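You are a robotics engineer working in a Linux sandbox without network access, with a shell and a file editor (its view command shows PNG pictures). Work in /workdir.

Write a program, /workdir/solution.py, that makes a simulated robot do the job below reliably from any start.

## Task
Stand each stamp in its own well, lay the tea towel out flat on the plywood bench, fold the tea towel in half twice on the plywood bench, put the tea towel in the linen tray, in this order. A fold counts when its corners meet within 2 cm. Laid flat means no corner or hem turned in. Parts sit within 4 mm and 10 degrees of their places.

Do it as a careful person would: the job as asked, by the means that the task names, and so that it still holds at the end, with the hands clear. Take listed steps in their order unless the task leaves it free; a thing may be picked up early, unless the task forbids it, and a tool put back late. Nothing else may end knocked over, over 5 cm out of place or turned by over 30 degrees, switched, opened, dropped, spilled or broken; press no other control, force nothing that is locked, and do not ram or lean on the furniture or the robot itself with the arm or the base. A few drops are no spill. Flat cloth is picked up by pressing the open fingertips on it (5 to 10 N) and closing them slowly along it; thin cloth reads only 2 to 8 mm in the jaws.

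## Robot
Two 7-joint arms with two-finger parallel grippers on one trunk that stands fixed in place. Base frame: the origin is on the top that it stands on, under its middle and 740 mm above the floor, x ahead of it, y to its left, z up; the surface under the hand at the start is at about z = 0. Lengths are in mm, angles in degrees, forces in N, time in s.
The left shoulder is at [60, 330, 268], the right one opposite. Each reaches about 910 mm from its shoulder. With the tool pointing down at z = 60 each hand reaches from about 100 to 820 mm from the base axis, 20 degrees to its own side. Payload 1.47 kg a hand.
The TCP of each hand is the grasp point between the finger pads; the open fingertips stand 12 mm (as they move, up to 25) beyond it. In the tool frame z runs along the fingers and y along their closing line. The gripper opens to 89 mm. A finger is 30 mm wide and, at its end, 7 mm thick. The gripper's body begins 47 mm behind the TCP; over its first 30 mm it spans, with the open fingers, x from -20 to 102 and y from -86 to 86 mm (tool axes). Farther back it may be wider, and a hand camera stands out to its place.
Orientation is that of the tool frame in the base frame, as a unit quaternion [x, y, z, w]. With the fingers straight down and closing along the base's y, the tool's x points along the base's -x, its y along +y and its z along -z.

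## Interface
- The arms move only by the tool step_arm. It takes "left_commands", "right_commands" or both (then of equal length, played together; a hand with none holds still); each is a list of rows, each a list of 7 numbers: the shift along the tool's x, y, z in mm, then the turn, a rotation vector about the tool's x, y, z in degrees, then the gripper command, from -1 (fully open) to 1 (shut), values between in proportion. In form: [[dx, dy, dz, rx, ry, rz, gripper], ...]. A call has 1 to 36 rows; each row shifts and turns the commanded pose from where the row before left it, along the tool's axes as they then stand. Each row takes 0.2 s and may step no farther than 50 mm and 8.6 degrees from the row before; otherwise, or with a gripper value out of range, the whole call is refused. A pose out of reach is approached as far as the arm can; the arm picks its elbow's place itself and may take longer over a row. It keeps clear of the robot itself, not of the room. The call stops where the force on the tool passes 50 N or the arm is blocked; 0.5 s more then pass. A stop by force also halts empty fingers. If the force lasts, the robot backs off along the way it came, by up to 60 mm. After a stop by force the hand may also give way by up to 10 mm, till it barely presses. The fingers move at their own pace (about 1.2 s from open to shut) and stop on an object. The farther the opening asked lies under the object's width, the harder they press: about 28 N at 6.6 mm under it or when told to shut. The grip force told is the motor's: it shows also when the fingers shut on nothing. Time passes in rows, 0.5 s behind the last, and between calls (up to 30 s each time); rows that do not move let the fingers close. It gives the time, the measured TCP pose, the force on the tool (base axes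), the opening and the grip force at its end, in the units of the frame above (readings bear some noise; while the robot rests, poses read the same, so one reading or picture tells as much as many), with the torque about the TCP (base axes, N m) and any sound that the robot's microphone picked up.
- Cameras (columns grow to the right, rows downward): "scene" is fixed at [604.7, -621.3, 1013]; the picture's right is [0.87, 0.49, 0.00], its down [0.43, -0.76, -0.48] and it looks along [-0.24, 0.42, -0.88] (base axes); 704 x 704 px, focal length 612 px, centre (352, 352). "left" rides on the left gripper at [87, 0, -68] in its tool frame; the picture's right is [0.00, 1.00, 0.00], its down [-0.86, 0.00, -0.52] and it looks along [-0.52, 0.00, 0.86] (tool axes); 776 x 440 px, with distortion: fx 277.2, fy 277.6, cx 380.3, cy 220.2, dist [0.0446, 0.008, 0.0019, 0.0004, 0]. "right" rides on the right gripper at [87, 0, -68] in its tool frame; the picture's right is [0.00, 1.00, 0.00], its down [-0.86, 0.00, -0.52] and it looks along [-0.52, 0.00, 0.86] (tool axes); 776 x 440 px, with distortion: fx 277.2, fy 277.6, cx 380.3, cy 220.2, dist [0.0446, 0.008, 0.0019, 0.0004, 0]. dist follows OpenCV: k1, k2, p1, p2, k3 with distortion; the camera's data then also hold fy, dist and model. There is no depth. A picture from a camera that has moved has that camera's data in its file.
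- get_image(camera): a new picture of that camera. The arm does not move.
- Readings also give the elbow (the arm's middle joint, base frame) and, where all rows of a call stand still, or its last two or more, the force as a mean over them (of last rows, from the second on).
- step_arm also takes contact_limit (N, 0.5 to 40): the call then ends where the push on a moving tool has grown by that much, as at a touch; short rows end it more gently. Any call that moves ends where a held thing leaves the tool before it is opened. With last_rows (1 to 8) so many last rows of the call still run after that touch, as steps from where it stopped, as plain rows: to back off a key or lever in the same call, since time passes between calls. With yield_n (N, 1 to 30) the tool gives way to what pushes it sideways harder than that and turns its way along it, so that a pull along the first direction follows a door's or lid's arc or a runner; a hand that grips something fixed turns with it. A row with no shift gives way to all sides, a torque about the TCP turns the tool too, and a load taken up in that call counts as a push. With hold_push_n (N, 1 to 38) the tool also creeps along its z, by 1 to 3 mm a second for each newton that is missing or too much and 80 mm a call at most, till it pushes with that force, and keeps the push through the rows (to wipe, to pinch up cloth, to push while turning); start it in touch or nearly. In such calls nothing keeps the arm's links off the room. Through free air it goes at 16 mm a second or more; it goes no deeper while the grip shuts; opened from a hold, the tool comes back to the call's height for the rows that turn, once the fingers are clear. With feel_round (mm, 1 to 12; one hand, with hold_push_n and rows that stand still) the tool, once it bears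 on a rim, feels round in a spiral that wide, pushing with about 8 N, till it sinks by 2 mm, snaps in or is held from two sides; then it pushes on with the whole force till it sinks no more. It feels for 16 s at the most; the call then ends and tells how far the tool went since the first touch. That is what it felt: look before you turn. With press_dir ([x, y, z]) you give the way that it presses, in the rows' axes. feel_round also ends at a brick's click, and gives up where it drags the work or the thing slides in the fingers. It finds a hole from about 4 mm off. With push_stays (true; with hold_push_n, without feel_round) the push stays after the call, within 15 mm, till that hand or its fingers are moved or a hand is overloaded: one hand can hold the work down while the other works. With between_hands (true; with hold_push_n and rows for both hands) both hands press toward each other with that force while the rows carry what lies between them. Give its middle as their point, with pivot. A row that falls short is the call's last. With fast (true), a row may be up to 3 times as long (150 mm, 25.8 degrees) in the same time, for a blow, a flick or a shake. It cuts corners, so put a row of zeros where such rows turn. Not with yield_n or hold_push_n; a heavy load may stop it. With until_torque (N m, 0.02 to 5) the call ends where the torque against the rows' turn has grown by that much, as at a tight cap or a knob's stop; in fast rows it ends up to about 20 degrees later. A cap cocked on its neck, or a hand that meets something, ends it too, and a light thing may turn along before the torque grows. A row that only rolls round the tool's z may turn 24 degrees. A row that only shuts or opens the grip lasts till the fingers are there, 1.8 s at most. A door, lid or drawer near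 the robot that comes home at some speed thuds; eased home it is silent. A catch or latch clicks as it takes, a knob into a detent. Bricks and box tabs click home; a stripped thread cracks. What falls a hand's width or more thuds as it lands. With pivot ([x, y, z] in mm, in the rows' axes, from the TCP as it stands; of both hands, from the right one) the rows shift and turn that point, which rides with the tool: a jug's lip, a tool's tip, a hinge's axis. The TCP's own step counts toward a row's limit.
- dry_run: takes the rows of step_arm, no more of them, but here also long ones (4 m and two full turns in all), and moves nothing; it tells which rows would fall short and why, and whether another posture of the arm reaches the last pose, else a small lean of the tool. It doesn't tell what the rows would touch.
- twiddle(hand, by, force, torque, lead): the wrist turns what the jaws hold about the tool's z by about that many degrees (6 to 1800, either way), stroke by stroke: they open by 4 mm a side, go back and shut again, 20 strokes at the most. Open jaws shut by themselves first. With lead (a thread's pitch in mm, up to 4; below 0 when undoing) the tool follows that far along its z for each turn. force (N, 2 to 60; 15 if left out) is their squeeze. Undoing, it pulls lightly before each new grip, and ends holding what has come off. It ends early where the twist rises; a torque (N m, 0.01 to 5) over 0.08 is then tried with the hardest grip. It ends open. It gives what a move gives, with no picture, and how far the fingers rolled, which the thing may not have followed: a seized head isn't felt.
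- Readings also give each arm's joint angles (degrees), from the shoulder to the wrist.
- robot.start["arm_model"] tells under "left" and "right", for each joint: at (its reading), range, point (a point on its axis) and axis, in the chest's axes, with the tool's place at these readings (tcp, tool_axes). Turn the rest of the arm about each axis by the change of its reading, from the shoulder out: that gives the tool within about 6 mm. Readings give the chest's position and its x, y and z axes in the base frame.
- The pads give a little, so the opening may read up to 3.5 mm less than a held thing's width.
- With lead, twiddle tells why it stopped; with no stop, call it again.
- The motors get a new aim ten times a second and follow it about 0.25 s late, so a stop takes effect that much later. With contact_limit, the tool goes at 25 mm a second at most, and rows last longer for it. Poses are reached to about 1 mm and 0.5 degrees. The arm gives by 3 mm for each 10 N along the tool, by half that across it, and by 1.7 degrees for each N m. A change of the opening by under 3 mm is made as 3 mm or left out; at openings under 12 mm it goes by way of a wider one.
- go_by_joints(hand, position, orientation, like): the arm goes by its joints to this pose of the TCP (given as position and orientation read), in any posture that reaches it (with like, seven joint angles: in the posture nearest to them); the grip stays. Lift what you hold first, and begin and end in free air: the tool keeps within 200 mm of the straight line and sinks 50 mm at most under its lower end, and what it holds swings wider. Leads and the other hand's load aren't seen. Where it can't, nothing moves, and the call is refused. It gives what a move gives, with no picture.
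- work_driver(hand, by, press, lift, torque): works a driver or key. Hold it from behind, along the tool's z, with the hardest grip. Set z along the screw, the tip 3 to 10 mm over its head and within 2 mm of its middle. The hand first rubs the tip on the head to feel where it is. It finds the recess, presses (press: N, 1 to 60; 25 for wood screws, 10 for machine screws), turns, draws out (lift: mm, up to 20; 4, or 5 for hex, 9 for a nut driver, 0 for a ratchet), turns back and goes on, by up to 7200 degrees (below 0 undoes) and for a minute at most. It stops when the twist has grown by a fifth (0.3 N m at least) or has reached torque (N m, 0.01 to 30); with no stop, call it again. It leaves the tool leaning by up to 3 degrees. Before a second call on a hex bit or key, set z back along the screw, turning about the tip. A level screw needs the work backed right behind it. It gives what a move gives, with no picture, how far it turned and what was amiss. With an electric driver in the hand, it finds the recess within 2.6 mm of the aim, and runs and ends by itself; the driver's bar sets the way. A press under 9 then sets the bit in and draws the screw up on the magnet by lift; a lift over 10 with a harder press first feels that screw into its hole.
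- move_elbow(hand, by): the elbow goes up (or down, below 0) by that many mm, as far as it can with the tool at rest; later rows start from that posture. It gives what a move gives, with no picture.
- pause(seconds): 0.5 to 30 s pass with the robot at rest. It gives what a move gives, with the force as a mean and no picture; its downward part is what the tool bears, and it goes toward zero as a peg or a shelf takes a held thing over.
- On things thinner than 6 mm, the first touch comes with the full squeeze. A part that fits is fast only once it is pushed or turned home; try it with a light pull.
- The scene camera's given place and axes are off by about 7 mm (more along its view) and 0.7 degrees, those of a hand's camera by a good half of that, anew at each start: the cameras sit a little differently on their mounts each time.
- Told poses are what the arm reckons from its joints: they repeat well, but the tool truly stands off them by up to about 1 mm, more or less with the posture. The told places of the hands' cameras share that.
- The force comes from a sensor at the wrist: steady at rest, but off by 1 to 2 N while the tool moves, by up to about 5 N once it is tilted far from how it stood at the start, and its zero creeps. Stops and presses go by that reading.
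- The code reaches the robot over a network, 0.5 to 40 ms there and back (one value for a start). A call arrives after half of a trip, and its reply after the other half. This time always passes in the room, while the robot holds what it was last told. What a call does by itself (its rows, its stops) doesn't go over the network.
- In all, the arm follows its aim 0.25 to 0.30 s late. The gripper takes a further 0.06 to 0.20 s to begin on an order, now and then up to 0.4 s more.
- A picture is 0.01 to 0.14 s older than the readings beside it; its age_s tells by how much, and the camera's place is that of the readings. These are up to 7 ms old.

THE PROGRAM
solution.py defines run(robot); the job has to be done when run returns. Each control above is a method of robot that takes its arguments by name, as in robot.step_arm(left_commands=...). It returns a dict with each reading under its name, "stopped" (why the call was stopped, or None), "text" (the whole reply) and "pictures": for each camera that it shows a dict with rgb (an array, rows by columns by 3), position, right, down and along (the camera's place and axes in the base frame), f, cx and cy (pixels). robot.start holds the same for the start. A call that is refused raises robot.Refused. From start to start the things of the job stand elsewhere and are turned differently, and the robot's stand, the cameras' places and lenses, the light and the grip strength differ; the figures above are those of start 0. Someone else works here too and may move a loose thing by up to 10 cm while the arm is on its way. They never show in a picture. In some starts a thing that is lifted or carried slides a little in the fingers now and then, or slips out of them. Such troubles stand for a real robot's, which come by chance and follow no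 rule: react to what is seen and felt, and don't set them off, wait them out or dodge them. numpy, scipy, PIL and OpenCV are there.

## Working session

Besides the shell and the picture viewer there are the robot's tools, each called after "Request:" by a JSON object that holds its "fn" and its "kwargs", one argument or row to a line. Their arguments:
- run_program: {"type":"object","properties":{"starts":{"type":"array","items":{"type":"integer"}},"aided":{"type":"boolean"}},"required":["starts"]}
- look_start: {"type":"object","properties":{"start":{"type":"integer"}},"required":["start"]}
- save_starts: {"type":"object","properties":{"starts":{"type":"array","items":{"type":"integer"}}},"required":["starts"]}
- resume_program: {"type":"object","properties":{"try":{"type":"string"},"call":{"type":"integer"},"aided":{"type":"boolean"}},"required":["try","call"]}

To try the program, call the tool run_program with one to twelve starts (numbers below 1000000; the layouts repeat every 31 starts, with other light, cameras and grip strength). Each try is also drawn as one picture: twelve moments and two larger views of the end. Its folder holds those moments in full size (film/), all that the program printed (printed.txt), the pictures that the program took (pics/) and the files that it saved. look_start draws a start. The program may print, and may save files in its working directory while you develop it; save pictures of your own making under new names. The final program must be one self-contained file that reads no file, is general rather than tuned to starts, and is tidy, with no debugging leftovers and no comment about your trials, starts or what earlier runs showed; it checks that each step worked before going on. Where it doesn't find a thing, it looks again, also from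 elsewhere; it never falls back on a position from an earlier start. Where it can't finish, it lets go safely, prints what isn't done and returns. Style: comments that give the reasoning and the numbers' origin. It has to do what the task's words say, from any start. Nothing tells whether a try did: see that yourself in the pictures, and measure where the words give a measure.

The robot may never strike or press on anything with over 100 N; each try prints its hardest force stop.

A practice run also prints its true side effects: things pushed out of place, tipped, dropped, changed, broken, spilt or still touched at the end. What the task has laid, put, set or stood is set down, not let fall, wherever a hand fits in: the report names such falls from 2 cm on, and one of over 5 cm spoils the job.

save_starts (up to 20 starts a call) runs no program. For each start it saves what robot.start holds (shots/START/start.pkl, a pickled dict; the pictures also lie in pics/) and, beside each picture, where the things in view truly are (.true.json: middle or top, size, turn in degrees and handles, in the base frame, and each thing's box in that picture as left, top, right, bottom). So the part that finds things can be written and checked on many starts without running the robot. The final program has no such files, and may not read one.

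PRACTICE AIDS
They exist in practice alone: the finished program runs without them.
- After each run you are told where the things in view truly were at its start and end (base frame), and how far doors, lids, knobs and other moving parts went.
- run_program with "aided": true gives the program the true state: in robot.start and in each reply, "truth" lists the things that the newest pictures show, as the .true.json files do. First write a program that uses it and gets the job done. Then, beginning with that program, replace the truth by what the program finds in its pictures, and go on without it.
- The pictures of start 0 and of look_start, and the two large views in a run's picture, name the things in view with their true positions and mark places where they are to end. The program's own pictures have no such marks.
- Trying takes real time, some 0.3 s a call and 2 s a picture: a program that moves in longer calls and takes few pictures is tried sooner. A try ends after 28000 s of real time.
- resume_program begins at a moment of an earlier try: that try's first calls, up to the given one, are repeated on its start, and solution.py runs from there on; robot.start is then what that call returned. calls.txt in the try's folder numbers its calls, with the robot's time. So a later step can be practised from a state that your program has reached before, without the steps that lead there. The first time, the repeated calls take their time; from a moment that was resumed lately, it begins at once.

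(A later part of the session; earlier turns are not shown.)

```bash
cd /workdir && wc -l src/*.py x2/*.py && cat src/00_head.py src/05_debug.py src/10_geom.py src/20_view.py
```

```text
     3 src/00_head.py
    36 src/05_debug.py
   101 src/10_geom.py
   166 src/20_view.py
   140 src/30_holder.py
   240 src/40_stamp.py
   182 src/50_arms.py
   389 src/60_stamps.py
   254 src/70_towel.py
   388 src/80_fold.py
    21 src/90_main.py
    61 x2/base.py
   120 x2/cloth.py
    10 x2/e1.py
   180 x2/e10.py
   130 x2/e11.py
   159 x2/e12.py
   154 x2/e13.py
    25 x2/e2.py
    65 x2/e3.py
    93 x2/e4.py
   105 x2/e5.py
   137 x2/e6.py
   130 x2/e7.py
   133 x2/e8.py
   174 x2/e9.py
     3 x2/ident.py
    29 x2/r1.py
  3628 total
import cv2
import numpy as np
from scipy.spatial.transform import Rotation
import pickle, time  #DBG
np.set_printoptions(precision=1, suppress=True, linewidth=200)  #DBG
LOG, NOTES, TRUTH = [], [], {}  #DBG
def note(*a): NOTES.append(" ".join(map(str, a)))  #DBG
def say(*a): note(*a); print(*a)  #DBG
def remember(**k): LOG[-1].update(k)  #DBG
def picture(arms, c): arms.robot.get_image(camera=c)  #DBG
def trace(arms, hands): note("     t", arms.now["time"], "#%d" % arms.robot.calls, *["%s%s w%s F%s E%s" % (h[0], np.round(arms.pose(h)[:6], 1).tolist(), arms.width(h), arms.force(h).tolist(), np.int32(arms.now[h + "_elbow"]).tolist()) for h in hands], arms.now["stopped"] or "")  #DBG
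def compare(s):  #DBG
    t = TRUTH.get(NAMES[s.k] + " stamp")  #DBG
    if t: note("  truth", NAMES[s.k], s.point([-5.25 * (s.k == 2), 0, 26]) - t["centre"], t["tilt"], round(s.tilt), round(nearest(bearing(s.axes[:, 0]) - t["yaw"] - [0, 0, 30, 30, 90, 90, 90, -18][s.k], 0, SYMMETRY[s.k]), 1))  #DBG
class Spy:  #DBG
    def __init__(self, r): self.r, self.start, self.Refused, self.calls, self.last = r, r.start, r.Refused, 0, r.start  #DBG
    def __getattr__(self, name):  #DBG
        def call(**k):  #DBG
            self.calls += 1  #DBG
            out = getattr(self.r, name)(**k)  #DBG
            if name == "get_image":  #DBG
                T = {t["name"]: t for t in out.get("truth") or []}  #DBG
                TRUTH.update(T)  #DBG
                pic = dict(out["pictures"][k["camera"]])  #DBG
                pic["rgb"] = cv2.imencode(".png", np.ascontiguousarray(pic["rgb"]), [cv2.IMWRITE_PNG_COMPRESSION, 1])[1]  #DBG
                LOG.append(dict(cam=k["camera"], pic=pic, truth=T, call=self.calls, now={a: b for a, b in self.last.items() if a not in ("pictures", "truth", "arm_model")}))  #DBG
                note("     pic", len(LOG) - 1, k["camera"])  #DBG
            elif name != "dry_run": self.last = out  #DBG
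            return out  #DBG
        return call  #DBG
    def save(self):  #DBG
        pickle.dump(LOG, open("log.pkl", "wb")); open("notes.txt", "w").write("\n".join(NOTES) + "\n")  #DBG
X = dict(bite=[0, 17, 20, 0, 28], scoop=[0, 4.5, 7, 0, 12], sweep=18, carry="spine", flips=0)  #DBG
def tw(tag, **k):  #DBG
    t = TRUTH.get("tea towel"); remember(tag=tag, **k); note("  TRUTH", tag, t and (t["lies_open"], t["top_z"], np.int32(t["own_corners"]).tolist()))  #DBG
def snap(arms, tag, cam): picture(arms, cam); tw(tag)  #DBG
def gaps():  #DBG
    t = TRUTH.get("tea towel")  #DBG
    if t: c = np.array(t["own_corners"]); return [int(np.linalg.norm(c[i] - c[j])) for i, j in ((0, 1), (2, 3), (0, 3), (1, 2), (0, 2), (1, 3))]  #DBG


# ---------------------------------------------------------------- geometry

def unit(v):
    v = np.asarray(v, float)
    return v / np.maximum(np.linalg.norm(v, axis=-1, keepdims=True), 1e-9)


def heading(deg):
    return np.array([np.cos(np.radians(deg)), np.sin(np.radians(deg))])


def bearing(v):
    return float(np.degrees(np.arctan2(v[1], v[0])))


def nearest(angle, to, period=360.0):
    """The angle, shifted by whole periods, that lies nearest to another."""
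    return to + (angle - to + period / 2) % period - period / 2


def turned(points, deg):
    c, s = heading(deg)
    return np.asarray(points, float) @ np.array([[c, s], [-s, c]])


def at_height(points, z):
    points = np.asarray(points, float)
    return np.concatenate([points, np.broadcast_to(z, points.shape[:-1])[..., None]], -1)


def spin(vector):
    """Rotation matrix of a rotation vector in degrees."""
    return cv2.Rodrigues(np.radians(np.asarray(vector, float)))[0]


def ring(count, rx, ry, first=0.0):
    a = np.radians(first + np.arange(count) * 360.0 / count)
    return np.stack([rx * np.cos(a), ry * np.sin(a)], -1)


def rectangle(length, width):
    return np.array([[1, 1], [-1, 1], [-1, -1], [1, -1]]) * [length / 2, width / 2]


def grown(polygon, by):
    """A convex, counter-clockwise polygon with every side moved outward."""
    side = unit(np.roll(polygon, -1, 0) - polygon)
    after = np.stack([side[:, 1], -side[:, 0]], -1)
    before = np.roll(after, 1, 0)
    return polygon + by * (after + before) / (1 + (after * before).sum(1, keepdims=True))


def along_edges(starts, ends, step):
    """Points about a step apart on straight edges: points, directions, edge numbers."""
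    counts = np.maximum(1, np.round(np.linalg.norm(ends - starts, axis=1) / step)).astype(int)
    edge = np.repeat(np.arange(len(counts)), counts)
    share = (np.arange(len(edge)) - (np.cumsum(counts) - counts)[edge] + 0.5) / counts[edge]
    span = (ends - starts)[edge]
    return starts[edge] + share[:, None] * span, unit(span), edge


def outline(polygon, step):
    return along_edges(polygon, np.roll(polygon, -1, 0), step)[:2]


def box_distance(points, box):
    """Distance from points to a box (middle, yaw, size) seen from above; below 0 inside it."""
    middle, yaw, size = box
    over = np.abs(turned(np.asarray(points)[..., :2] - middle, -yaw)) - np.asarray(size) / 2
    return np.linalg.norm(np.maximum(over, 0), axis=-1) + np.minimum(over.max(-1), 0)


def within(points, polygon, margin=0.0):
    """Which points lie in a convex, counter-clockwise polygon that has grown by `margin`."""
    side = unit(np.roll(polygon, -1, 0) - polygon)
    offset = points[..., None, :] - polygon
    return (offset[..., 0] * side[:, 1] - offset[..., 1] * side[:, 0]).max(-1) < margin


def hull_of(points):
    """Numbers of the points that form their convex hull, counter-clockwise."""
    return cv2.convexHull(np.float32(points), returnPoints=False).ravel()


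def crossing(origins, directions):
    """The point nearest to several rays."""
    flat = [np.eye(3) - np.outer(d, d) for d in directions]
    return np.linalg.lstsq(np.concatenate(flat), np.concatenate([f @ o for f, o in zip(flat, origins)]),
                           rcond=None)[0]


def solve(residuals, start, rounds=3):
    """Gauss-Newton on a few parameters that are all of the order of mm and degrees."""
    x = np.array(start, float)
    for _ in range(rounds):
        r = residuals(x)
        jacobian = np.stack([(residuals(x + 0.01 * e) - r) / 0.01 for e in np.eye(len(x))], 1)
        x -= np.linalg.solve(jacobian.T @ jacobian + 1e-4 * np.eye(len(x)), jacobian.T @ r)
    return x


# ---------------------------------------------------------------- pictures

# The handles, the wells' rims and the towel's print share eight colours, in this order.
RED, BLUE, GREEN, YELLOW, ORANGE, PURPLE, PINK, TEAL = range(8)
PAINTS = [(225, 85, 75), (75, 115, 195), (90, 165, 85), (240, 200, 60),
          (245, 165, 85), (165, 115, 205), (245, 165, 200), (95, 195, 195)]
# Where each lies in hue (degrees) and saturation, from deep shade to glare. Wood borders on
# orange and yellow, and the board on teal, so these three begin at a higher saturation.
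GAMUTS = [[(-2, .33), (12, .40), (15, 1), (-12, 1), (-12, .58), (-1, .54)],
          [(201, .25), (238, .2), (238, 1), (201, 1)],
          [(78, .28), (140, .22), (147, .4), (147, 1), (78, 1)],
          [(33, .72), (45, .52), (56, .38), (68, .36), (68, 1), (32, 1)],
          [(16, .5), (25, .56), (32, .68), (32, 1), (16, 1)],
          [(246, .15), (292, .14), (316, .38), (300, 1), (246, 1)],
          [(294, .07), (338, .08), (358, .36), (358, .54), (334, .6), (302, .2)],
          [(152, .36), (197, .37), (197, 1), (152, 1)]]


def gamut_table(corners):
    """A gamut with soft borders, to be looked up by saturation (per cent) and hue."""
    table = np.zeros((101, 3 * 360), np.float32)
    cv2.fillPoly(table, [np.int32(np.multiply(corners, [1, 100]) + [360, 0])], 1.0)
    return cv2.GaussianBlur(table, (0, 0), 1.8).reshape(101, 3, 360).sum(1)


GAMUT_TABLES = [gamut_table(corners) for corners in GAMUTS]


def sample(image, pixels):
    """Bilinear look-up at an array of (column, row); zero outside the picture."""
    flat = np.asarray(pixels, np.float32).reshape(-1, 2)
    count = len(flat)
    rows = np.zeros((count // 1024 + 1, 1024, 2), np.float32)  # remap takes no long rows
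    rows.reshape(-1, 2)[:count] = flat
    values = cv2.remap(image, rows, None, cv2.INTER_LINEAR)
    values = values.reshape(-1, *image.shape[2:])[:count]
    return values.reshape(*np.shape(pixels)[:-1], *image.shape[2:])


def ramp(value, low, high):
    return np.clip((value - low) / (high - low), 0, 1)


class View:
    """A picture and its camera. `mount` corrects the told place of the camera:
    a shift (mm) and a turn (degrees), both in the camera's own axes."""

    def __init__(self, picture, mount=np.zeros(6)):
        self.rgb = cv2.GaussianBlur(np.asarray(picture["rgb"], np.float32), (0, 0), 0.8)
        u, _, vt = np.linalg.svd(np.array([picture[k] for k in ("right", "down", "along")], float))
        self.told = np.array(picture["position"], float), u @ vt
        self.focal = np.array([picture["f"], picture.get("fy", picture["f"])], float)
        self.centre = np.array([picture["cx"], picture["cy"]], float)
        self.dist = np.array(picture.get("dist", np.zeros(5)), float)
        self.hsv = cv2.cvtColor(self.rgb / 255, cv2.COLOR_RGB2HSV)
        self.maps = {}
        self.covers = []  # outlines (pixels) of things that are known to stand in the way
        self.remount(mount)

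    def remount(self, mount):
        position, axes = self.told
        self.position = position + mount[:3] @ axes
        self.axes = spin(mount[3:]).T @ axes

    def project(self, points):
        q = (np.asarray(points, float) - self.position) @ self.axes.T
        x, y = (q[..., i] / np.maximum(q[..., 2], 1.0) for i in (0, 1))
        k1, k2, p1, p2, k3 = self.dist
        r = np.minimum(x * x + y * y, 9.0)
        radial = 1 + r * (k1 + r * (k2 + r * k3))
        return np.stack([x * radial + 2 * p1 * x * y + p2 * (r + 2 * x * x),
                         y * radial + 2 * p2 * x * y + p1 * (r + 2 * y * y)], -1) * self.focal + self.centre

    def rays(self, pixels):
        """Directions in the base frame in which these pixels look."""
        lens = np.array([[self.focal[0], 0, self.centre[0]], [0, self.focal[1], self.centre[1]], [0, 0, 1]])
        flat = cv2.undistortPoints(np.reshape(pixels, (-1, 1, 2)).astype(float), lens, self.dist)
        return unit(at_height(flat.reshape(np.shape(pixels)), 1.0) @ self.axes)

    def scale(self, point):
        """Pixels per mm at a point."""
        return self.focal[0] / max((point - self.position) @ self.axes[2], 20.0)

    def sees(self, points, margin=3):
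        pixels = self.project(points)
        return ((pixels >= margin) & (pixels < np.array(self.rgb.shape[1::-1]) - margin)).all(-1)

    def cover(self, points):
        pixels = self.project(points)
        self.covers.append(pixels[hull_of(pixels)])

    def shows(self, points, margin=3):
        """Which points are in the picture with nothing known in front of them."""
        shown, pixels = self.sees(points, margin), self.project(points)
        for polygon in self.covers:
            shown = shown & ~within(pixels, polygon, margin)
        return shown

    def colour(self, k):
        """How surely each pixel has colour k, from 0 to 1."""
        if k not in self.maps:
            hue, saturation, value = cv2.split(self.hsv)
            inside = GAMUT_TABLES[k][np.int32(saturation * 100 + 0.5), np.int32(hue + 0.5) % 360]
            self.maps[k] = np.float32(inside * ramp(value, 0.18, 0.28))  # black has no hue to trust
        return self.maps[k]

    def across(self, points, directions):
        """Pixels of points on edges, and the edges' normals in the picture."""
        pixels = self.project(points)
        along = unit(self.project(points + 0.5 * directions) - pixels)
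        return pixels, np.stack([along[..., 1], -along[..., 0]], -1)

    def contrast(self, pixels, normals):
        """Change of colour over two pixels across an edge, relative to the brightness there."""
        a, b = sample(self.rgb, pixels + normals), sample(self.rgb, pixels - normals)
        return np.linalg.norm(a - b, axis=-1) / (np.linalg.norm(a + b, axis=-1) / 2 + 60)

    def snap(self, points, directions, reach, width=0.0):
        """The picture's edges within `reach` pixels of a model's: pixels, normals, weights.
        With a `width` (mm, on level ground) it finds the middle of painted lines instead."""
        pixels, normals = self.across(points, directions)
        steps = np.linspace(-reach, reach, 2 * int(2 * reach) + 1)
        line = pixels[:, None] + steps[:, None] * normals[:, None]
        strength = self.contrast(line, normals[:, None])
        if width:
            border = self.project(points + width / 2 * np.cross(directions, [0, 0, 1])) - pixels
            border = ((border * normals).sum(-1, keepdims=True) * normals)[:, None]
            strength = np.sqrt(self.contrast(line + border, normals[:, None])
                               * self.contrast(line - border, normals[:, None]))
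        peak = np.zeros_like(strength, bool)
        peak[:, 1:-1] = (strength[:, 1:-1] >= strength[:, :-2]) & (strength[:, 1:-1] > strength[:, 2:])
        best = (np.sqrt(strength) * peak * np.exp(-(steps / reach) ** 2)).argmax(1)
        each, inner = np.arange(len(best)), np.clip(best, 1, len(steps) - 2)
        before, top, after = (strength[each, inner + i] for i in (-1, 0, 1))
        fine = np.clip(0.5 * (after - before) / np.maximum(2 * top - before - after, 1e-6), -1, 1)
        offset = steps[inner] + fine * (steps[1] - steps[0])
        weight = peak[each, best] * ramp(top, 0.02, 0.12) * self.shows(points)
        weight = weight / (1 + (2 * offset / reach) ** 2)
        return pixels + offset[:, None] * normals, normals, np.sqrt(weight)

    def misfit(self, points, found):
        pixels, normals, weights = found
        return ((self.project(points) - pixels) * normals).sum(-1) * weights


class Grid:
    """A map of the bench from above, with cells of `step` mm; rows run along x."""

    def __init__(self, low, high, step):
        self.low, self.step = np.array(low, float), step
        self.xy = np.stack(np.meshgrid(np.arange(low[0], high[0], step),
                                       np.arange(low[1], high[1], step), indexing="ij"), -1)

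    def pixels(self, view, z):
        return view.project(at_height(self.xy, z)).astype(np.float32)

    def draw(self, view, image, z):
        return sample(image, self.pixels(view, z))

    def read(self, image, points):
        return sample(image, ((np.asarray(points)[..., :2] - self.low) / self.step)[..., ::-1])

    def peak(self, image):
        return self.xy[np.unravel_index(image.argmax(), image.shape)]
```

```bash
cd /workdir && cat src/50_arms.py
```

```text
# ---------------------------------------------------------------- the arms

LEFT, RIGHT = "left", "right"
SHOULDER = {LEFT: np.array([60.0, 330.0]), RIGHT: np.array([60.0, -330.0])}
SHOULDER_HEIGHT = 268.0
WRIST, WRIST_OFFSET = 247.0, 76.0  # the wrist's bend lies that far behind the TCP and beside the tool's axis
DOWN = np.diag([-1.0, 1.0, -1.0])  # the tool's axes with the fingers straight down, at yaw 0
WIDE = 89.0                        # the gripper's full opening
TIP = 24.5                         # from the TCP to the ends of nearly shut fingers
CAMERA = np.array([87.0, 0.0, -68.0])  # the hand camera in the tool's axes


class Trouble(Exception):
    """A step didn't go as planned. The caller looks again and tries anew."""


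def pose(point, yaw, opening, pitch=0.0, roll=0.0):
    """A hand's pose as seven numbers that can be interpolated. The camera looks along the yaw's
    heading from behind the fingers; a pitch above 0 leans the hand over with the camera on top."""
    return np.array([*point, yaw, pitch, roll, opening], float)


def tool_axes(p):
    return Rotation.from_euler("ZYX", p[3:6], degrees=True).as_matrix() @ DOWN


def pose_of(position, axes, about_yaw, opening):
    yaw, pitch, roll = Rotation.from_matrix(axes @ DOWN).as_euler("ZYX", degrees=True)
    return pose(position, nearest(yaw, about_yaw), opening, pitch, roll)


def changed(p, z=None, opening=None, up=0.0, back=0.0):
    """A pose at another height or opening, raised, or drawn back along the fingers."""
    p = p.copy()
    p[:3] += np.array([0, 0, up]) - back * tool_axes(p)[:, 2]
    p[2] = p[2] if z is None else z
    p[6] = p[6] if opening is None else opening
    return p


def easy_yaw(hand, point):
    """The yaw at which the wrist is in the middle of its 175 degrees to either side."""
    return bearing(np.asarray(point)[:2] - SHOULDER[hand]) - 180


def tip_pose(hand, tip, yaw, opening, lean=(0.0, 0.0), level=False):
    """The pose with the fingertips at a point. The hand's top leans by `lean` (degrees toward x and y), and
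    by as much more as the arm needs: upper arm and forearm make 649 mm, the elbow folds no tighter than
    to 245 mm, and with a high wrist nearer than 300 mm it would stick out behind, at the wall.
    With `level` the hand only leans so that both fingertips stay equally high."""
    away = tip[:2] - SHOULDER[hand]
    toward = heading(yaw) if level else unit(away) if np.linalg.norm(away) > 450 else heading(0)
    for more in sorted(range(-40, 41), key=abs):
        axes = spin(np.cross([0, 0, 1], [*lean + more * toward, 0])) @ tool_axes(pose([0, 0, 0], yaw, 0))
        wrist = tip - (TIP + WRIST) * axes[:, 2] - [*SHOULDER[hand], SHOULDER_HEIGHT]
        along = wrist @ axes[:, 2]
        stretch = np.hypot(np.sqrt(wrist @ wrist - along ** 2) - WRIST_OFFSET, along)
        if np.hypot(*wrist[:2]) > 245 + 55 * ramp(wrist[2], 0, 180) and stretch < 635:
            break
    return pose_of(tip - TIP * axes[:, 2] + [0, 0, 15 * abs(axes[2, 0])], axes, yaw, opening)


class Arms:
    """Both arms, moved by poses. step_arm counts from the pose last commanded, and its readings
    scatter by 0.3 mm, so that pose is kept here and only drawn a little toward each reading."""

    def __init__(self, robot):
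        self.robot, self.now = robot, robot.start
        self.mount = {hand: np.zeros(6) for hand in SHOULDER}
        self.poses = {hand: self.reading(hand, self.width(hand)) for hand in SHOULDER}

    def width(self, hand):
        return self.now[hand + "_gripper_width"]

    def force(self, hand):
        return np.array(self.now[hand + "_force"], float)

    def pose(self, hand):
        return self.poses[hand].copy()

    def tip(self, hand):
        return changed(self.pose(hand), back=-TIP)[:3]

    def reading(self, hand, opening):
        """The measured pose, with the yaw counted on through full turns as the wrist has it."""
        position = self.now[hand + "_position"]
        wrist = self.now[hand + "_joint angles"][6] * (1 if hand == LEFT else -1)
        axes = Rotation.from_quat(self.now[hand + "_orientation"]).as_matrix()
        return pose_of(position, axes, easy_yaw(hand, position) + wrist, opening)

    def step(self, paths, **options):
        """One call of step_arm. Returns None on arrival, or else why it ended early."""
        self.now = self.robot.step_arm(
            **{hand + "_commands": self.rows(hand, path) for hand, path in paths.items()}, **options)
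        ended, pressing = self.now["stopped"], "hold_push_n" in options
        for hand, path in paths.items():
            off = self.reading(hand, path[-1][6]) - path[-1]
            off[3] = off[3] if abs(off[3]) < 270 else nearest(off[3], 0)
            if not (ended or pressing) and (np.linalg.norm(off[:3]) > 8 or np.abs(off[3:6]).max() > 5):
                ended = "the %s arm fell short" % hand
            self.poses[hand] = path[-1] + off * (1.0 if ended or pressing else 0.25)
        trace(self, paths)  #DBG
        return ended

    def rows(self, hand, poses):
        here = self.pose(hand)
        position, axes, rows = here[:3], tool_axes(here), []
        for p in poses:
            shift = (p[:3] - position) @ axes
            turn = Rotation.from_matrix(axes.T @ tool_axes(p)).as_rotvec(degrees=True)
            shift *= 49.5 / max(49.5, np.linalg.norm(shift))
            turn *= 8.55 / max(8.55, np.linalg.norm(turn))
            rows.append(np.round([*shift, *turn, np.clip(1 - 2 * p[6] / WIDE, -1, 1)], 4).tolist())
            position, axes = position + axes @ shift, axes @ spin(turn)
        return rows

    def move(self, paths, step=45.0, **options):
        """Take one hand or both through lists of poses, at up to `step` mm a row.
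        Returns None on arrival, or else why the move ended early."""
        count = len(next(iter(paths.values())))
        points = np.array([[self.pose(hand), *path] for hand, path in paths.items()])
        poses = []
        for i in range(count):
            change = points[:, i + 1] - points[:, i]
            rows = int(np.ceil(max(1, np.linalg.norm(change[:, :3], axis=1).max() / step,
                                   np.abs(change[:, 3:6]).sum(1).max() / 8.4)))
            poses += [points[:, i] + change * (row + 1) / rows for row in range(rows)]
        for first in range(0, len(poses), 35):
            part = np.array(poses[first:first + 35])
            if not options:
                part = np.concatenate([part, part[-1:]])  # a row of rest lets the late arm catch up
            ended = self.step({hand: part[:, i] for i, hand in enumerate(paths)}, **options)
            if ended and not self.now["stopped"]:  # an arm that only lagged gets there with a second call
                note("     short", self.now["text"][:200].replace("\n", " "))  #DBG
                here = np.array([self.pose(hand) for hand in paths])
                part = part[np.abs(part - here)[..., :6].sum((1, 2)).argmin():]
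                ended = self.step({hand: part[:, i] for i, hand in enumerate(paths)}, **options)
            if ended:
                return ended
        return None

    def raise_elbow(self, hand):
        """As the wrist turns, the elbow drifts sideways, toward the walls. At its highest it is back in line."""
        here = self.pose(hand)
        reach = (here[:3] - WRIST * tool_axes(here)[:, 2])[:2] - SHOULDER[hand]
        aside = turned(self.now[hand + "_elbow"][:2] - SHOULDER[hand], -bearing(reach))[1]
        if abs(aside) > 50:
            before = self.now[hand + "_elbow"]  #DBG
            self.now = self.robot.move_elbow(hand=hand, by=150)
            note("     elbow", hand, int(aside), before, self.now[hand + "_elbow"], self.reading(hand, here[6]) - here, self.now["time"])  #DBG

    def go(self, paths, step=45.0):
        """A move through free air, which has to arrive."""
        for hand, path in paths.items():
            if np.abs(np.array(path) - self.pose(hand))[:, :4].max() > 90:
                self.raise_elbow(hand)
        stopped = self.move(paths, step)
        if stopped:
            raise Trouble(stopped)

    def grip(self, openings, **options):
        """Move only the fingers; such a row lasts till they are there."""
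        self.step({hand: [changed(self.pose(hand), opening=opening)] for hand, opening in openings.items()},
                  **options)

    def travel(self, hand, aim, height):
        """Up to a height that clears everything, across, and down to a pose."""
        here = self.pose(hand)
        self.go({hand: [changed(here, z=max(here[2], height)), changed(aim, z=max(aim[2], height)), aim]})

    def look(self, hand):
        """A picture of the hand's camera, in which the places of its own fingers are known."""
        view = View(self.robot.get_image(camera=hand)["pictures"][hand], self.mount[hand])
        here, half = self.pose(hand), self.width(hand) / 2
        tip = 12 + (TIP - 11.5) * np.sqrt(max(1 - (2 * half / WIDE) ** 2, 0))  # they swing on an arc
        for side in (-1, 1):
            finger = [[x, side * y, z] for x in (-15, 15) for y, z in
                      ((half, tip), (half + 9, tip), (half, -30), (half + 30, -30))]
            view.cover(here[:3] + finger @ tool_axes(here).T)
        return view
```

```bash
cd /workdir && cat src/70_towel.py
```

```text
# ---------------------------------------------------------------- seeing the towel

# The towel's own axes: u along its long hems, v along its short ones, from its middle. Both faces
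# bear 7 by 5 shapes, and their colour steps on by one in a row and by three in a column.
TOWEL = np.array([422.0, 302.0])
CELLS = np.array([(column, row) for column in range(7) for row in range(5)])
SPOTS = (CELLS - [3, 2]) * [56.5, 56.7]
INKS = (CELLS @ [1, 3]) % 8
INK_HUES = [(352, 15), (200, 240), (72, 149), (38, 72), (15, 38), (240, 298), (298, 352), (149, 200)]
INK_AREAS = np.array([450.0, 450, 300, 400, 450, 440, 280, 390])
BENCH_MAP = Grid([30, -520], [760, 420], 1.5)


def disc(diameter):
    """A round kernel of that many mm on the bench's map."""
    return cv2.getStructuringElement(cv2.MORPH_ELLIPSE, (int(diameter / BENCH_MAP.step) | 1,) * 2)


def find_shapes(image):
    """The print's shapes on the bench's map: rows of x, y, colour and the share of the shape that shows."""
    hue, saturation, value = cv2.split(cv2.cvtColor(image / 255, cv2.COLOR_RGB2HSV))
    saturation *= value > 0.2
    hue -= 6 * ramp(value, 0.96, 1.0) * (hue > 25) * (hue < 72)  # glare turns orange toward yellow
    ground = cv2.morphologyEx(saturation, cv2.MORPH_OPEN, disc(34))
    ink = saturation - ground
    # Half of a shape's strength marks its true border, however blurred the picture is.
    inked = (ink > 0.5 * cv2.dilate(ink, np.ones((7, 7)))) & (ink > 0.1) & (ground < 0.33)
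    found = []
    for k, (low, high) in enumerate(INK_HUES):
        mask = cv2.morphologyEx(np.uint8(inked & ((hue - low) % 360 < (high - low) % 360)),
                                cv2.MORPH_OPEN, np.ones((3, 3)))
        count, labels, boxes, middles = cv2.connectedComponentsWithStats(mask)
        for i in range(1, count):
            column, row, width, height, area = boxes[i]
            share = area * BENCH_MAP.step ** 2 / INK_AREAS[k]
            patch = np.s_[row:row + height, column:column + width]
            strength = saturation[patch][labels[patch] == i].max()
            if 0.2 < share < 1.9 and max(width, height) < 36 and strength > (0.48 if k in (YELLOW, ORANGE) else 0.22):
                found.append((*BENCH_MAP.low + BENCH_MAP.step * middles[i, ::-1], k, share))
    return np.array(found).reshape(-1, 4)


def readings_of(shapes):
    """All pairs of a shape's number and a cell that has its colour."""
    return np.nonzero(shapes[:, 2, None] == INKS)


def label_shapes(shapes):
    """Which shape lies in each cell of the print (-1: none), however the towel is crumpled.
    Cloth doesn't stretch, which rules readings out, and where it lies smooth, neighbours keep
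    their spacing, which speaks for one. A beam search takes the shapes one by one."""
    shape, cell = readings_of(shapes)
    places, shares = shapes[shape, :2], np.minimum(shapes[shape, 3] + 0.2, 1)
    apart = np.linalg.norm(places[:, None] - places, axis=-1)
    along = np.linalg.norm(SPOTS[cell][:, None] - SPOTS[cell], axis=-1)
    smooth = np.exp(-((apart - along) / 9) ** 2)
    gain = np.outer(shares, shares) * ((along < 60) * (0.3 + 0.7 * smooth) + (along // 20 == 3) * 0.5 * smooth)
    gain -= np.maximum(apart - 1.06 * along - 10, 0) / 8
    gain[along == 0] = -99
    gaps = np.linalg.norm(shapes[:, None, :2] - shapes[:, :2], axis=-1)
    order = [int(((gaps < 90) @ np.minimum(shapes[:, 3], 1)).argmax())]
    while len(order) < len(shapes):
        gap = gaps[order].min(0) / np.minimum(shapes[:, 3], 0.8)
        gap[order] = np.inf
        order.append(int(gap.argmin()))
    scores, chosen = np.zeros(1), np.zeros((1, len(shape)))
    for i in order:
        options = np.flatnonzero(shape == i)
        scores = np.column_stack([scores[:, None] + chosen @ gain[:, options] - 0.15, scores])
        beam, option = np.unravel_index(np.argsort(-scores, axis=None)[:1500], scores.shape)
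        scores, chosen = scores[beam, option], chosen[beam]
        taken = option < len(options)
        chosen[taken, options[option[taken]]] = 1
    labels = np.full(len(CELLS), -1)
    labels[cell[chosen[0] > 0]] = shape[chosen[0] > 0]
    return labels


class Sheet:
    """Where a smooth part of the towel lies; `face` is -1 where its other side is up."""

    def __init__(self, middle, yaw, face):
        self.middle, self.yaw, self.face = np.array(middle, float), yaw, face

    def point(self, own):
        return self.middle + turned(np.multiply(own, [1, self.face]), self.yaw)

    def own(self, points):
        return turned(points - self.middle, -self.yaw) * [1, self.face]


def sheet_through(own, places, face, weights=None):
    """The sheet that best brings points in the towel's own axes to these places."""
    weights = np.ones(len(own)) if weights is None else weights
    a, b = np.multiply(own, [1, face]) @ [1, 1j], np.asarray(places) @ [1, 1j]
    a0, b0 = np.average(a, weights=weights), np.average(b, weights=weights)
    yaw = np.degrees(np.angle((weights * (b - b0) * np.conj(a - a0)).sum()))
    return Sheet([b0.real, b0.imag] - turned([a0.real, a0.imag], yaw), yaw, face)


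def misses(sheet, shapes):
    """For each cell, the distance from where it should lie to the nearest shape of its colour,
    and that shape's number."""
    gaps = np.linalg.norm(sheet.point(SPOTS)[:, None] - shapes[:, :2], axis=-1)
    gaps[INKS[:, None] != shapes[:, 2]] = 999
    return gaps.min(1), gaps.argmin(1)


def find_sheet(shapes, cells, faces=(1, -1)):
    """The sheet on which most of these cells (a mask) show; None if fewer than four do."""
    shape, cell = readings_of(shapes)
    whole = cells[cell] & (shapes[shape, 3] > 0.6)
    places, own = shapes[shape[whole], :2], SPOTS[cell[whole]]
    apart, along = (np.linalg.norm(p[:, None] - p, axis=-1) for p in (places, own))
    pairs = np.argwhere(np.triu((np.abs(apart - along) < 7) & (along > 50) & (along < 90)))
    sheets = [sheet_through(own[pair], places[pair], face) for pair in pairs for face in faces]
    sheet = max(sheets, key=lambda s: ramp(misses(s, shapes)[0][cells], 18, 4).sum(), default=None)
    for reach in (18, 12, 12):
        if sheet is None:
            break
        gaps, numbers = misses(sheet, shapes)
        near = cells & (gaps < reach) & (shapes[numbers, 3] > 0.6)
        sheet = sheet_through(SPOTS[near], shapes[numbers[near], :2], sheet.face) if near.sum() > 3 else None
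    return sheet


class Sighting:
    """What one picture shows of the towel, outside some boxes that hold other things."""

    def __init__(self, view, boxes, z=2.0):
        self.image = BENCH_MAP.draw(view, view.rgb, z)
        self.hidden = ~view.shows(at_height(BENCH_MAP.xy, z))
        shapes = find_shapes(self.image)
        self.shapes = shapes[np.min([box_distance(shapes[:, :2], box) for box in boxes], 0) > 5]
        labels = label_shapes(self.shapes) if len(self.shapes) else np.full(len(CELLS), -1)
        self.known = labels >= 0
        if self.known.sum() < 4:
            raise Trouble("the tea towel isn't in sight")
        self.places = self.shapes[labels, :2]
        self.shares = self.shapes[labels, 3] * self.known
        # The colour cast varies, so tints are measured from the cloth's own in this very picture.
        tint = self.image / (self.image.sum(-1, keepdims=True) + 1)
        tint -= np.median(BENCH_MAP.read(tint, self.places[self.known, None] + ring(8, 24, 24)), (0, 1))
        self.tinge, self.warmth = np.linalg.norm(tint, axis=-1), tint @ [1, 0, -1]

    def trace(self, front, boxes):
        """The towel's outline: the pale patch round the print, short of the bench's front edge."""
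        light = self.image.max(-1)
        other = self.hidden | (BENCH_MAP.xy[..., 0] > front - 4) | (light < 0.45 * np.median(light[~self.hidden]))
        for box in boxes:
            other |= box_distance(BENCH_MAP.xy, box) < 2
        cells = (self.places[self.known] - BENCH_MAP.low) / BENCH_MAP.step
        blank = np.ones(light.shape, np.uint8)
        blank[tuple(np.int32(cells).T)] = 0
        away = cv2.distanceTransform(blank, cv2.DIST_L2, 5) * BENCH_MAP.step  # from the nearest shape
        # Sheen makes the wood pale in places, so each part of the hem is held against the wood next to it.
        bare = np.float32((away > 70) & ~other)
        wood, weight = (cv2.GaussianBlur(np.float32(part), (0, 0), 16) for part in (self.tinge * bare, bare))
        woodiness = self.tinge / np.maximum((wood + 0.002 * np.median(self.tinge[bare > 0])) / (weight + 0.002), 0.012)
        other |= (woodiness > 0.65) | (away > 100)
        sure = cv2.morphologyEx(np.uint8((woodiness < 0.25) & (away < 70) & ~other), cv2.MORPH_OPEN, disc(7))
        # Between the sure parts, the sharpest edge decides.
        pale = np.uint8(cv2.watershed(np.uint8(self.image), np.int32(sure + 2 * other)) == 1)
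        border = max(cv2.findContours(pale, cv2.RETR_EXTERNAL, cv2.CHAIN_APPROX_SIMPLE)[0],
                     key=lambda line: sum(cv2.pointPolygonTest(line, cell[::-1].copy(), False) > 0 for cell in cells))
        cloth = cv2.drawContours(np.zeros(pale.shape, np.float32), [border], 0, 1.0, cv2.FILLED)
        self.cloth = (cloth + cv2.dilate(cloth, np.ones((3, 3)))) / 2  # the watershed's line is half cloth
        points = BENCH_MAP.low + BENCH_MAP.step * border[:, 0, ::-1]
        middle, _, yaw = cv2.minAreaRect(np.float32(points))
        yaw = nearest(yaw, 0, 90)
        self.box = np.array(middle), yaw, np.ptp(turned(points, -yaw), axis=0)
        self.whole = not (self.hidden & (cv2.dilate(cloth, disc(12)) > 0)).any()
        return self

    def front_edge(self, beyond):
        """The x at which the wood's warm tint drops most, all along the bench."""
        warmth = self.warmth[:, ~self.hidden[BENCH_MAP.xy[:, 0, 0] > beyond].any(0)]
        drop = np.percentile(cv2.blur(warmth[:-6] - warmth[6:], (1, 5)), 60, axis=1)
        ahead = BENCH_MAP.xy[3:-3, 0, 0]
        return float(ahead[(drop * (ahead > beyond)).argmax()])

    def reach(self, point, direction, half=10.0):
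        """How far the cloth goes on from a point, on a strip to both sides of a ray."""
        steps = np.arange(-24.5, 70)
        strip = point + steps[:, None, None] * direction + np.linspace(-half, half, 7)[:, None] * turned(direction, 90)
        return float(np.percentile(BENCH_MAP.read(self.cloth, strip).sum(0), 65)) - 25

    def corner(self, guess, u, v):
        """The outline's corner near a guess; u and v point outward along its two hems."""
        inner = guess - 20 * (u + v)
        for way in (u, v, u, v):
            inner = inner + way * (self.reach(inner, way) - 20)
        return inner + 20 * (u + v)

    def box_corner(self, ahead, left):
        """A corner of the outline, by the signs of its side."""
        middle, yaw, size = self.box
        return self.corner(middle + turned(size / 2 * [ahead, left], yaw),
                           ahead * heading(yaw), left * heading(yaw + 90))

    def patch(self, column, row):
        """The sheet through the shapes round a cell, if they lie smooth; else None."""
        cells = (np.abs(CELLS - [column, row]).max(1) <= 1) & (self.shares > 0.6)
        if cells.sum() < 3 or np.ptp(CELLS[cells], axis=0).min() == 0:
            return None
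        own, places = SPOTS[cells], self.places[cells]
        error, sheet = min(((np.linalg.norm(sheet.point(own) - places, axis=1).max(), sheet) for sheet in
                            (sheet_through(own, places, face) for face in (1, -1))), key=lambda pair: pair[0])
        return sheet if error < 9 else None

    def lack(self, column, row):
        """By how much the margin outside a shape at the border falls short of its full width."""
        sheet, cell = self.patch(column, row), 5 * column + row
        if sheet is None or self.shares[cell] < 0.6:
            return np.inf
        margin = (TOWEL / 2 - np.abs(SPOTS[cell])) * np.sign(SPOTS[cell]) * [column in (0, 6), row in (0, 4)]
        ways = [way for way in (margin, margin * [1, 0], margin * [0, 1]) if way.any()]
        return max(np.linalg.norm(way) - self.reach(self.places[cell], unit(sheet.point(way) - sheet.middle),
                                                    2.0 if way.all() else 10.0) for way in ways)

    def flatness(self):
        """The worst fault of a towel that should lie flat, in mm: of a margin, or of the print's spacing."""
        if self.shares.min() < 0.6:
            return np.inf
        places = self.places.reshape(7, 5, 2)
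        steps = np.concatenate([np.linalg.norm(np.diff(places, axis=axis), axis=-1).ravel() for axis in (0, 1)])
        return max(SPOTS[1, 1] - SPOTS[0, 1] - steps.min(),
                   *[self.lack(*cell) for cell in CELLS if cell[0] in (0, 6) or cell[1] in (0, 4)])


TRAY_SIZE, TRAY_RIM, TRAY_FLOOR = (285.0, 215.0), 25.0, 4.0


def spot_tray(view, around, span):
    """The tray's box within `span` mm of a place, and how clearly it shows: white within its rim,
    wood outside."""
    grid = Grid(np.subtract(around, span + 198), np.add(around, span + 199), 3.0)
    hue, saturation, value = cv2.split(cv2.cvtColor(grid.draw(view, view.rgb, TRAY_RIM) / 255, cv2.COLOR_RGB2HSV))
    wood = np.median(saturation[(hue > 15) & (hue < 60) & (saturation > 0.2)])
    white = np.float32((1 - 2 * ramp(saturation / wood, 0.45, 0.75)) * (value > 0.3))
    cells = np.stack(np.mgrid[-66:67, -66:67], -1) * grid.step

    def likeness(yaw):
        outside = box_distance(cells, ([0, 0], yaw, TRAY_SIZE))
        pattern = np.float32(np.clip(-outside / 3, -1, 1) * np.where(np.abs(outside) < 15, 1, 0.1 * (outside < 0)))
        score = cv2.matchTemplate(white, pattern, cv2.TM_CCORR) / np.abs(pattern).sum()
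        row, column = np.unravel_index(score.argmax(), score.shape)
        return float(score.max()), tuple(grid.xy[row + 66, column + 66]), yaw

    best = max(likeness(yaw) for yaw in range(-90, 90, 5))
    score, middle, yaw = max(likeness(best[2] + turn) for turn in range(-3, 4))
    return (np.array(middle), yaw, TRAY_SIZE), score
```

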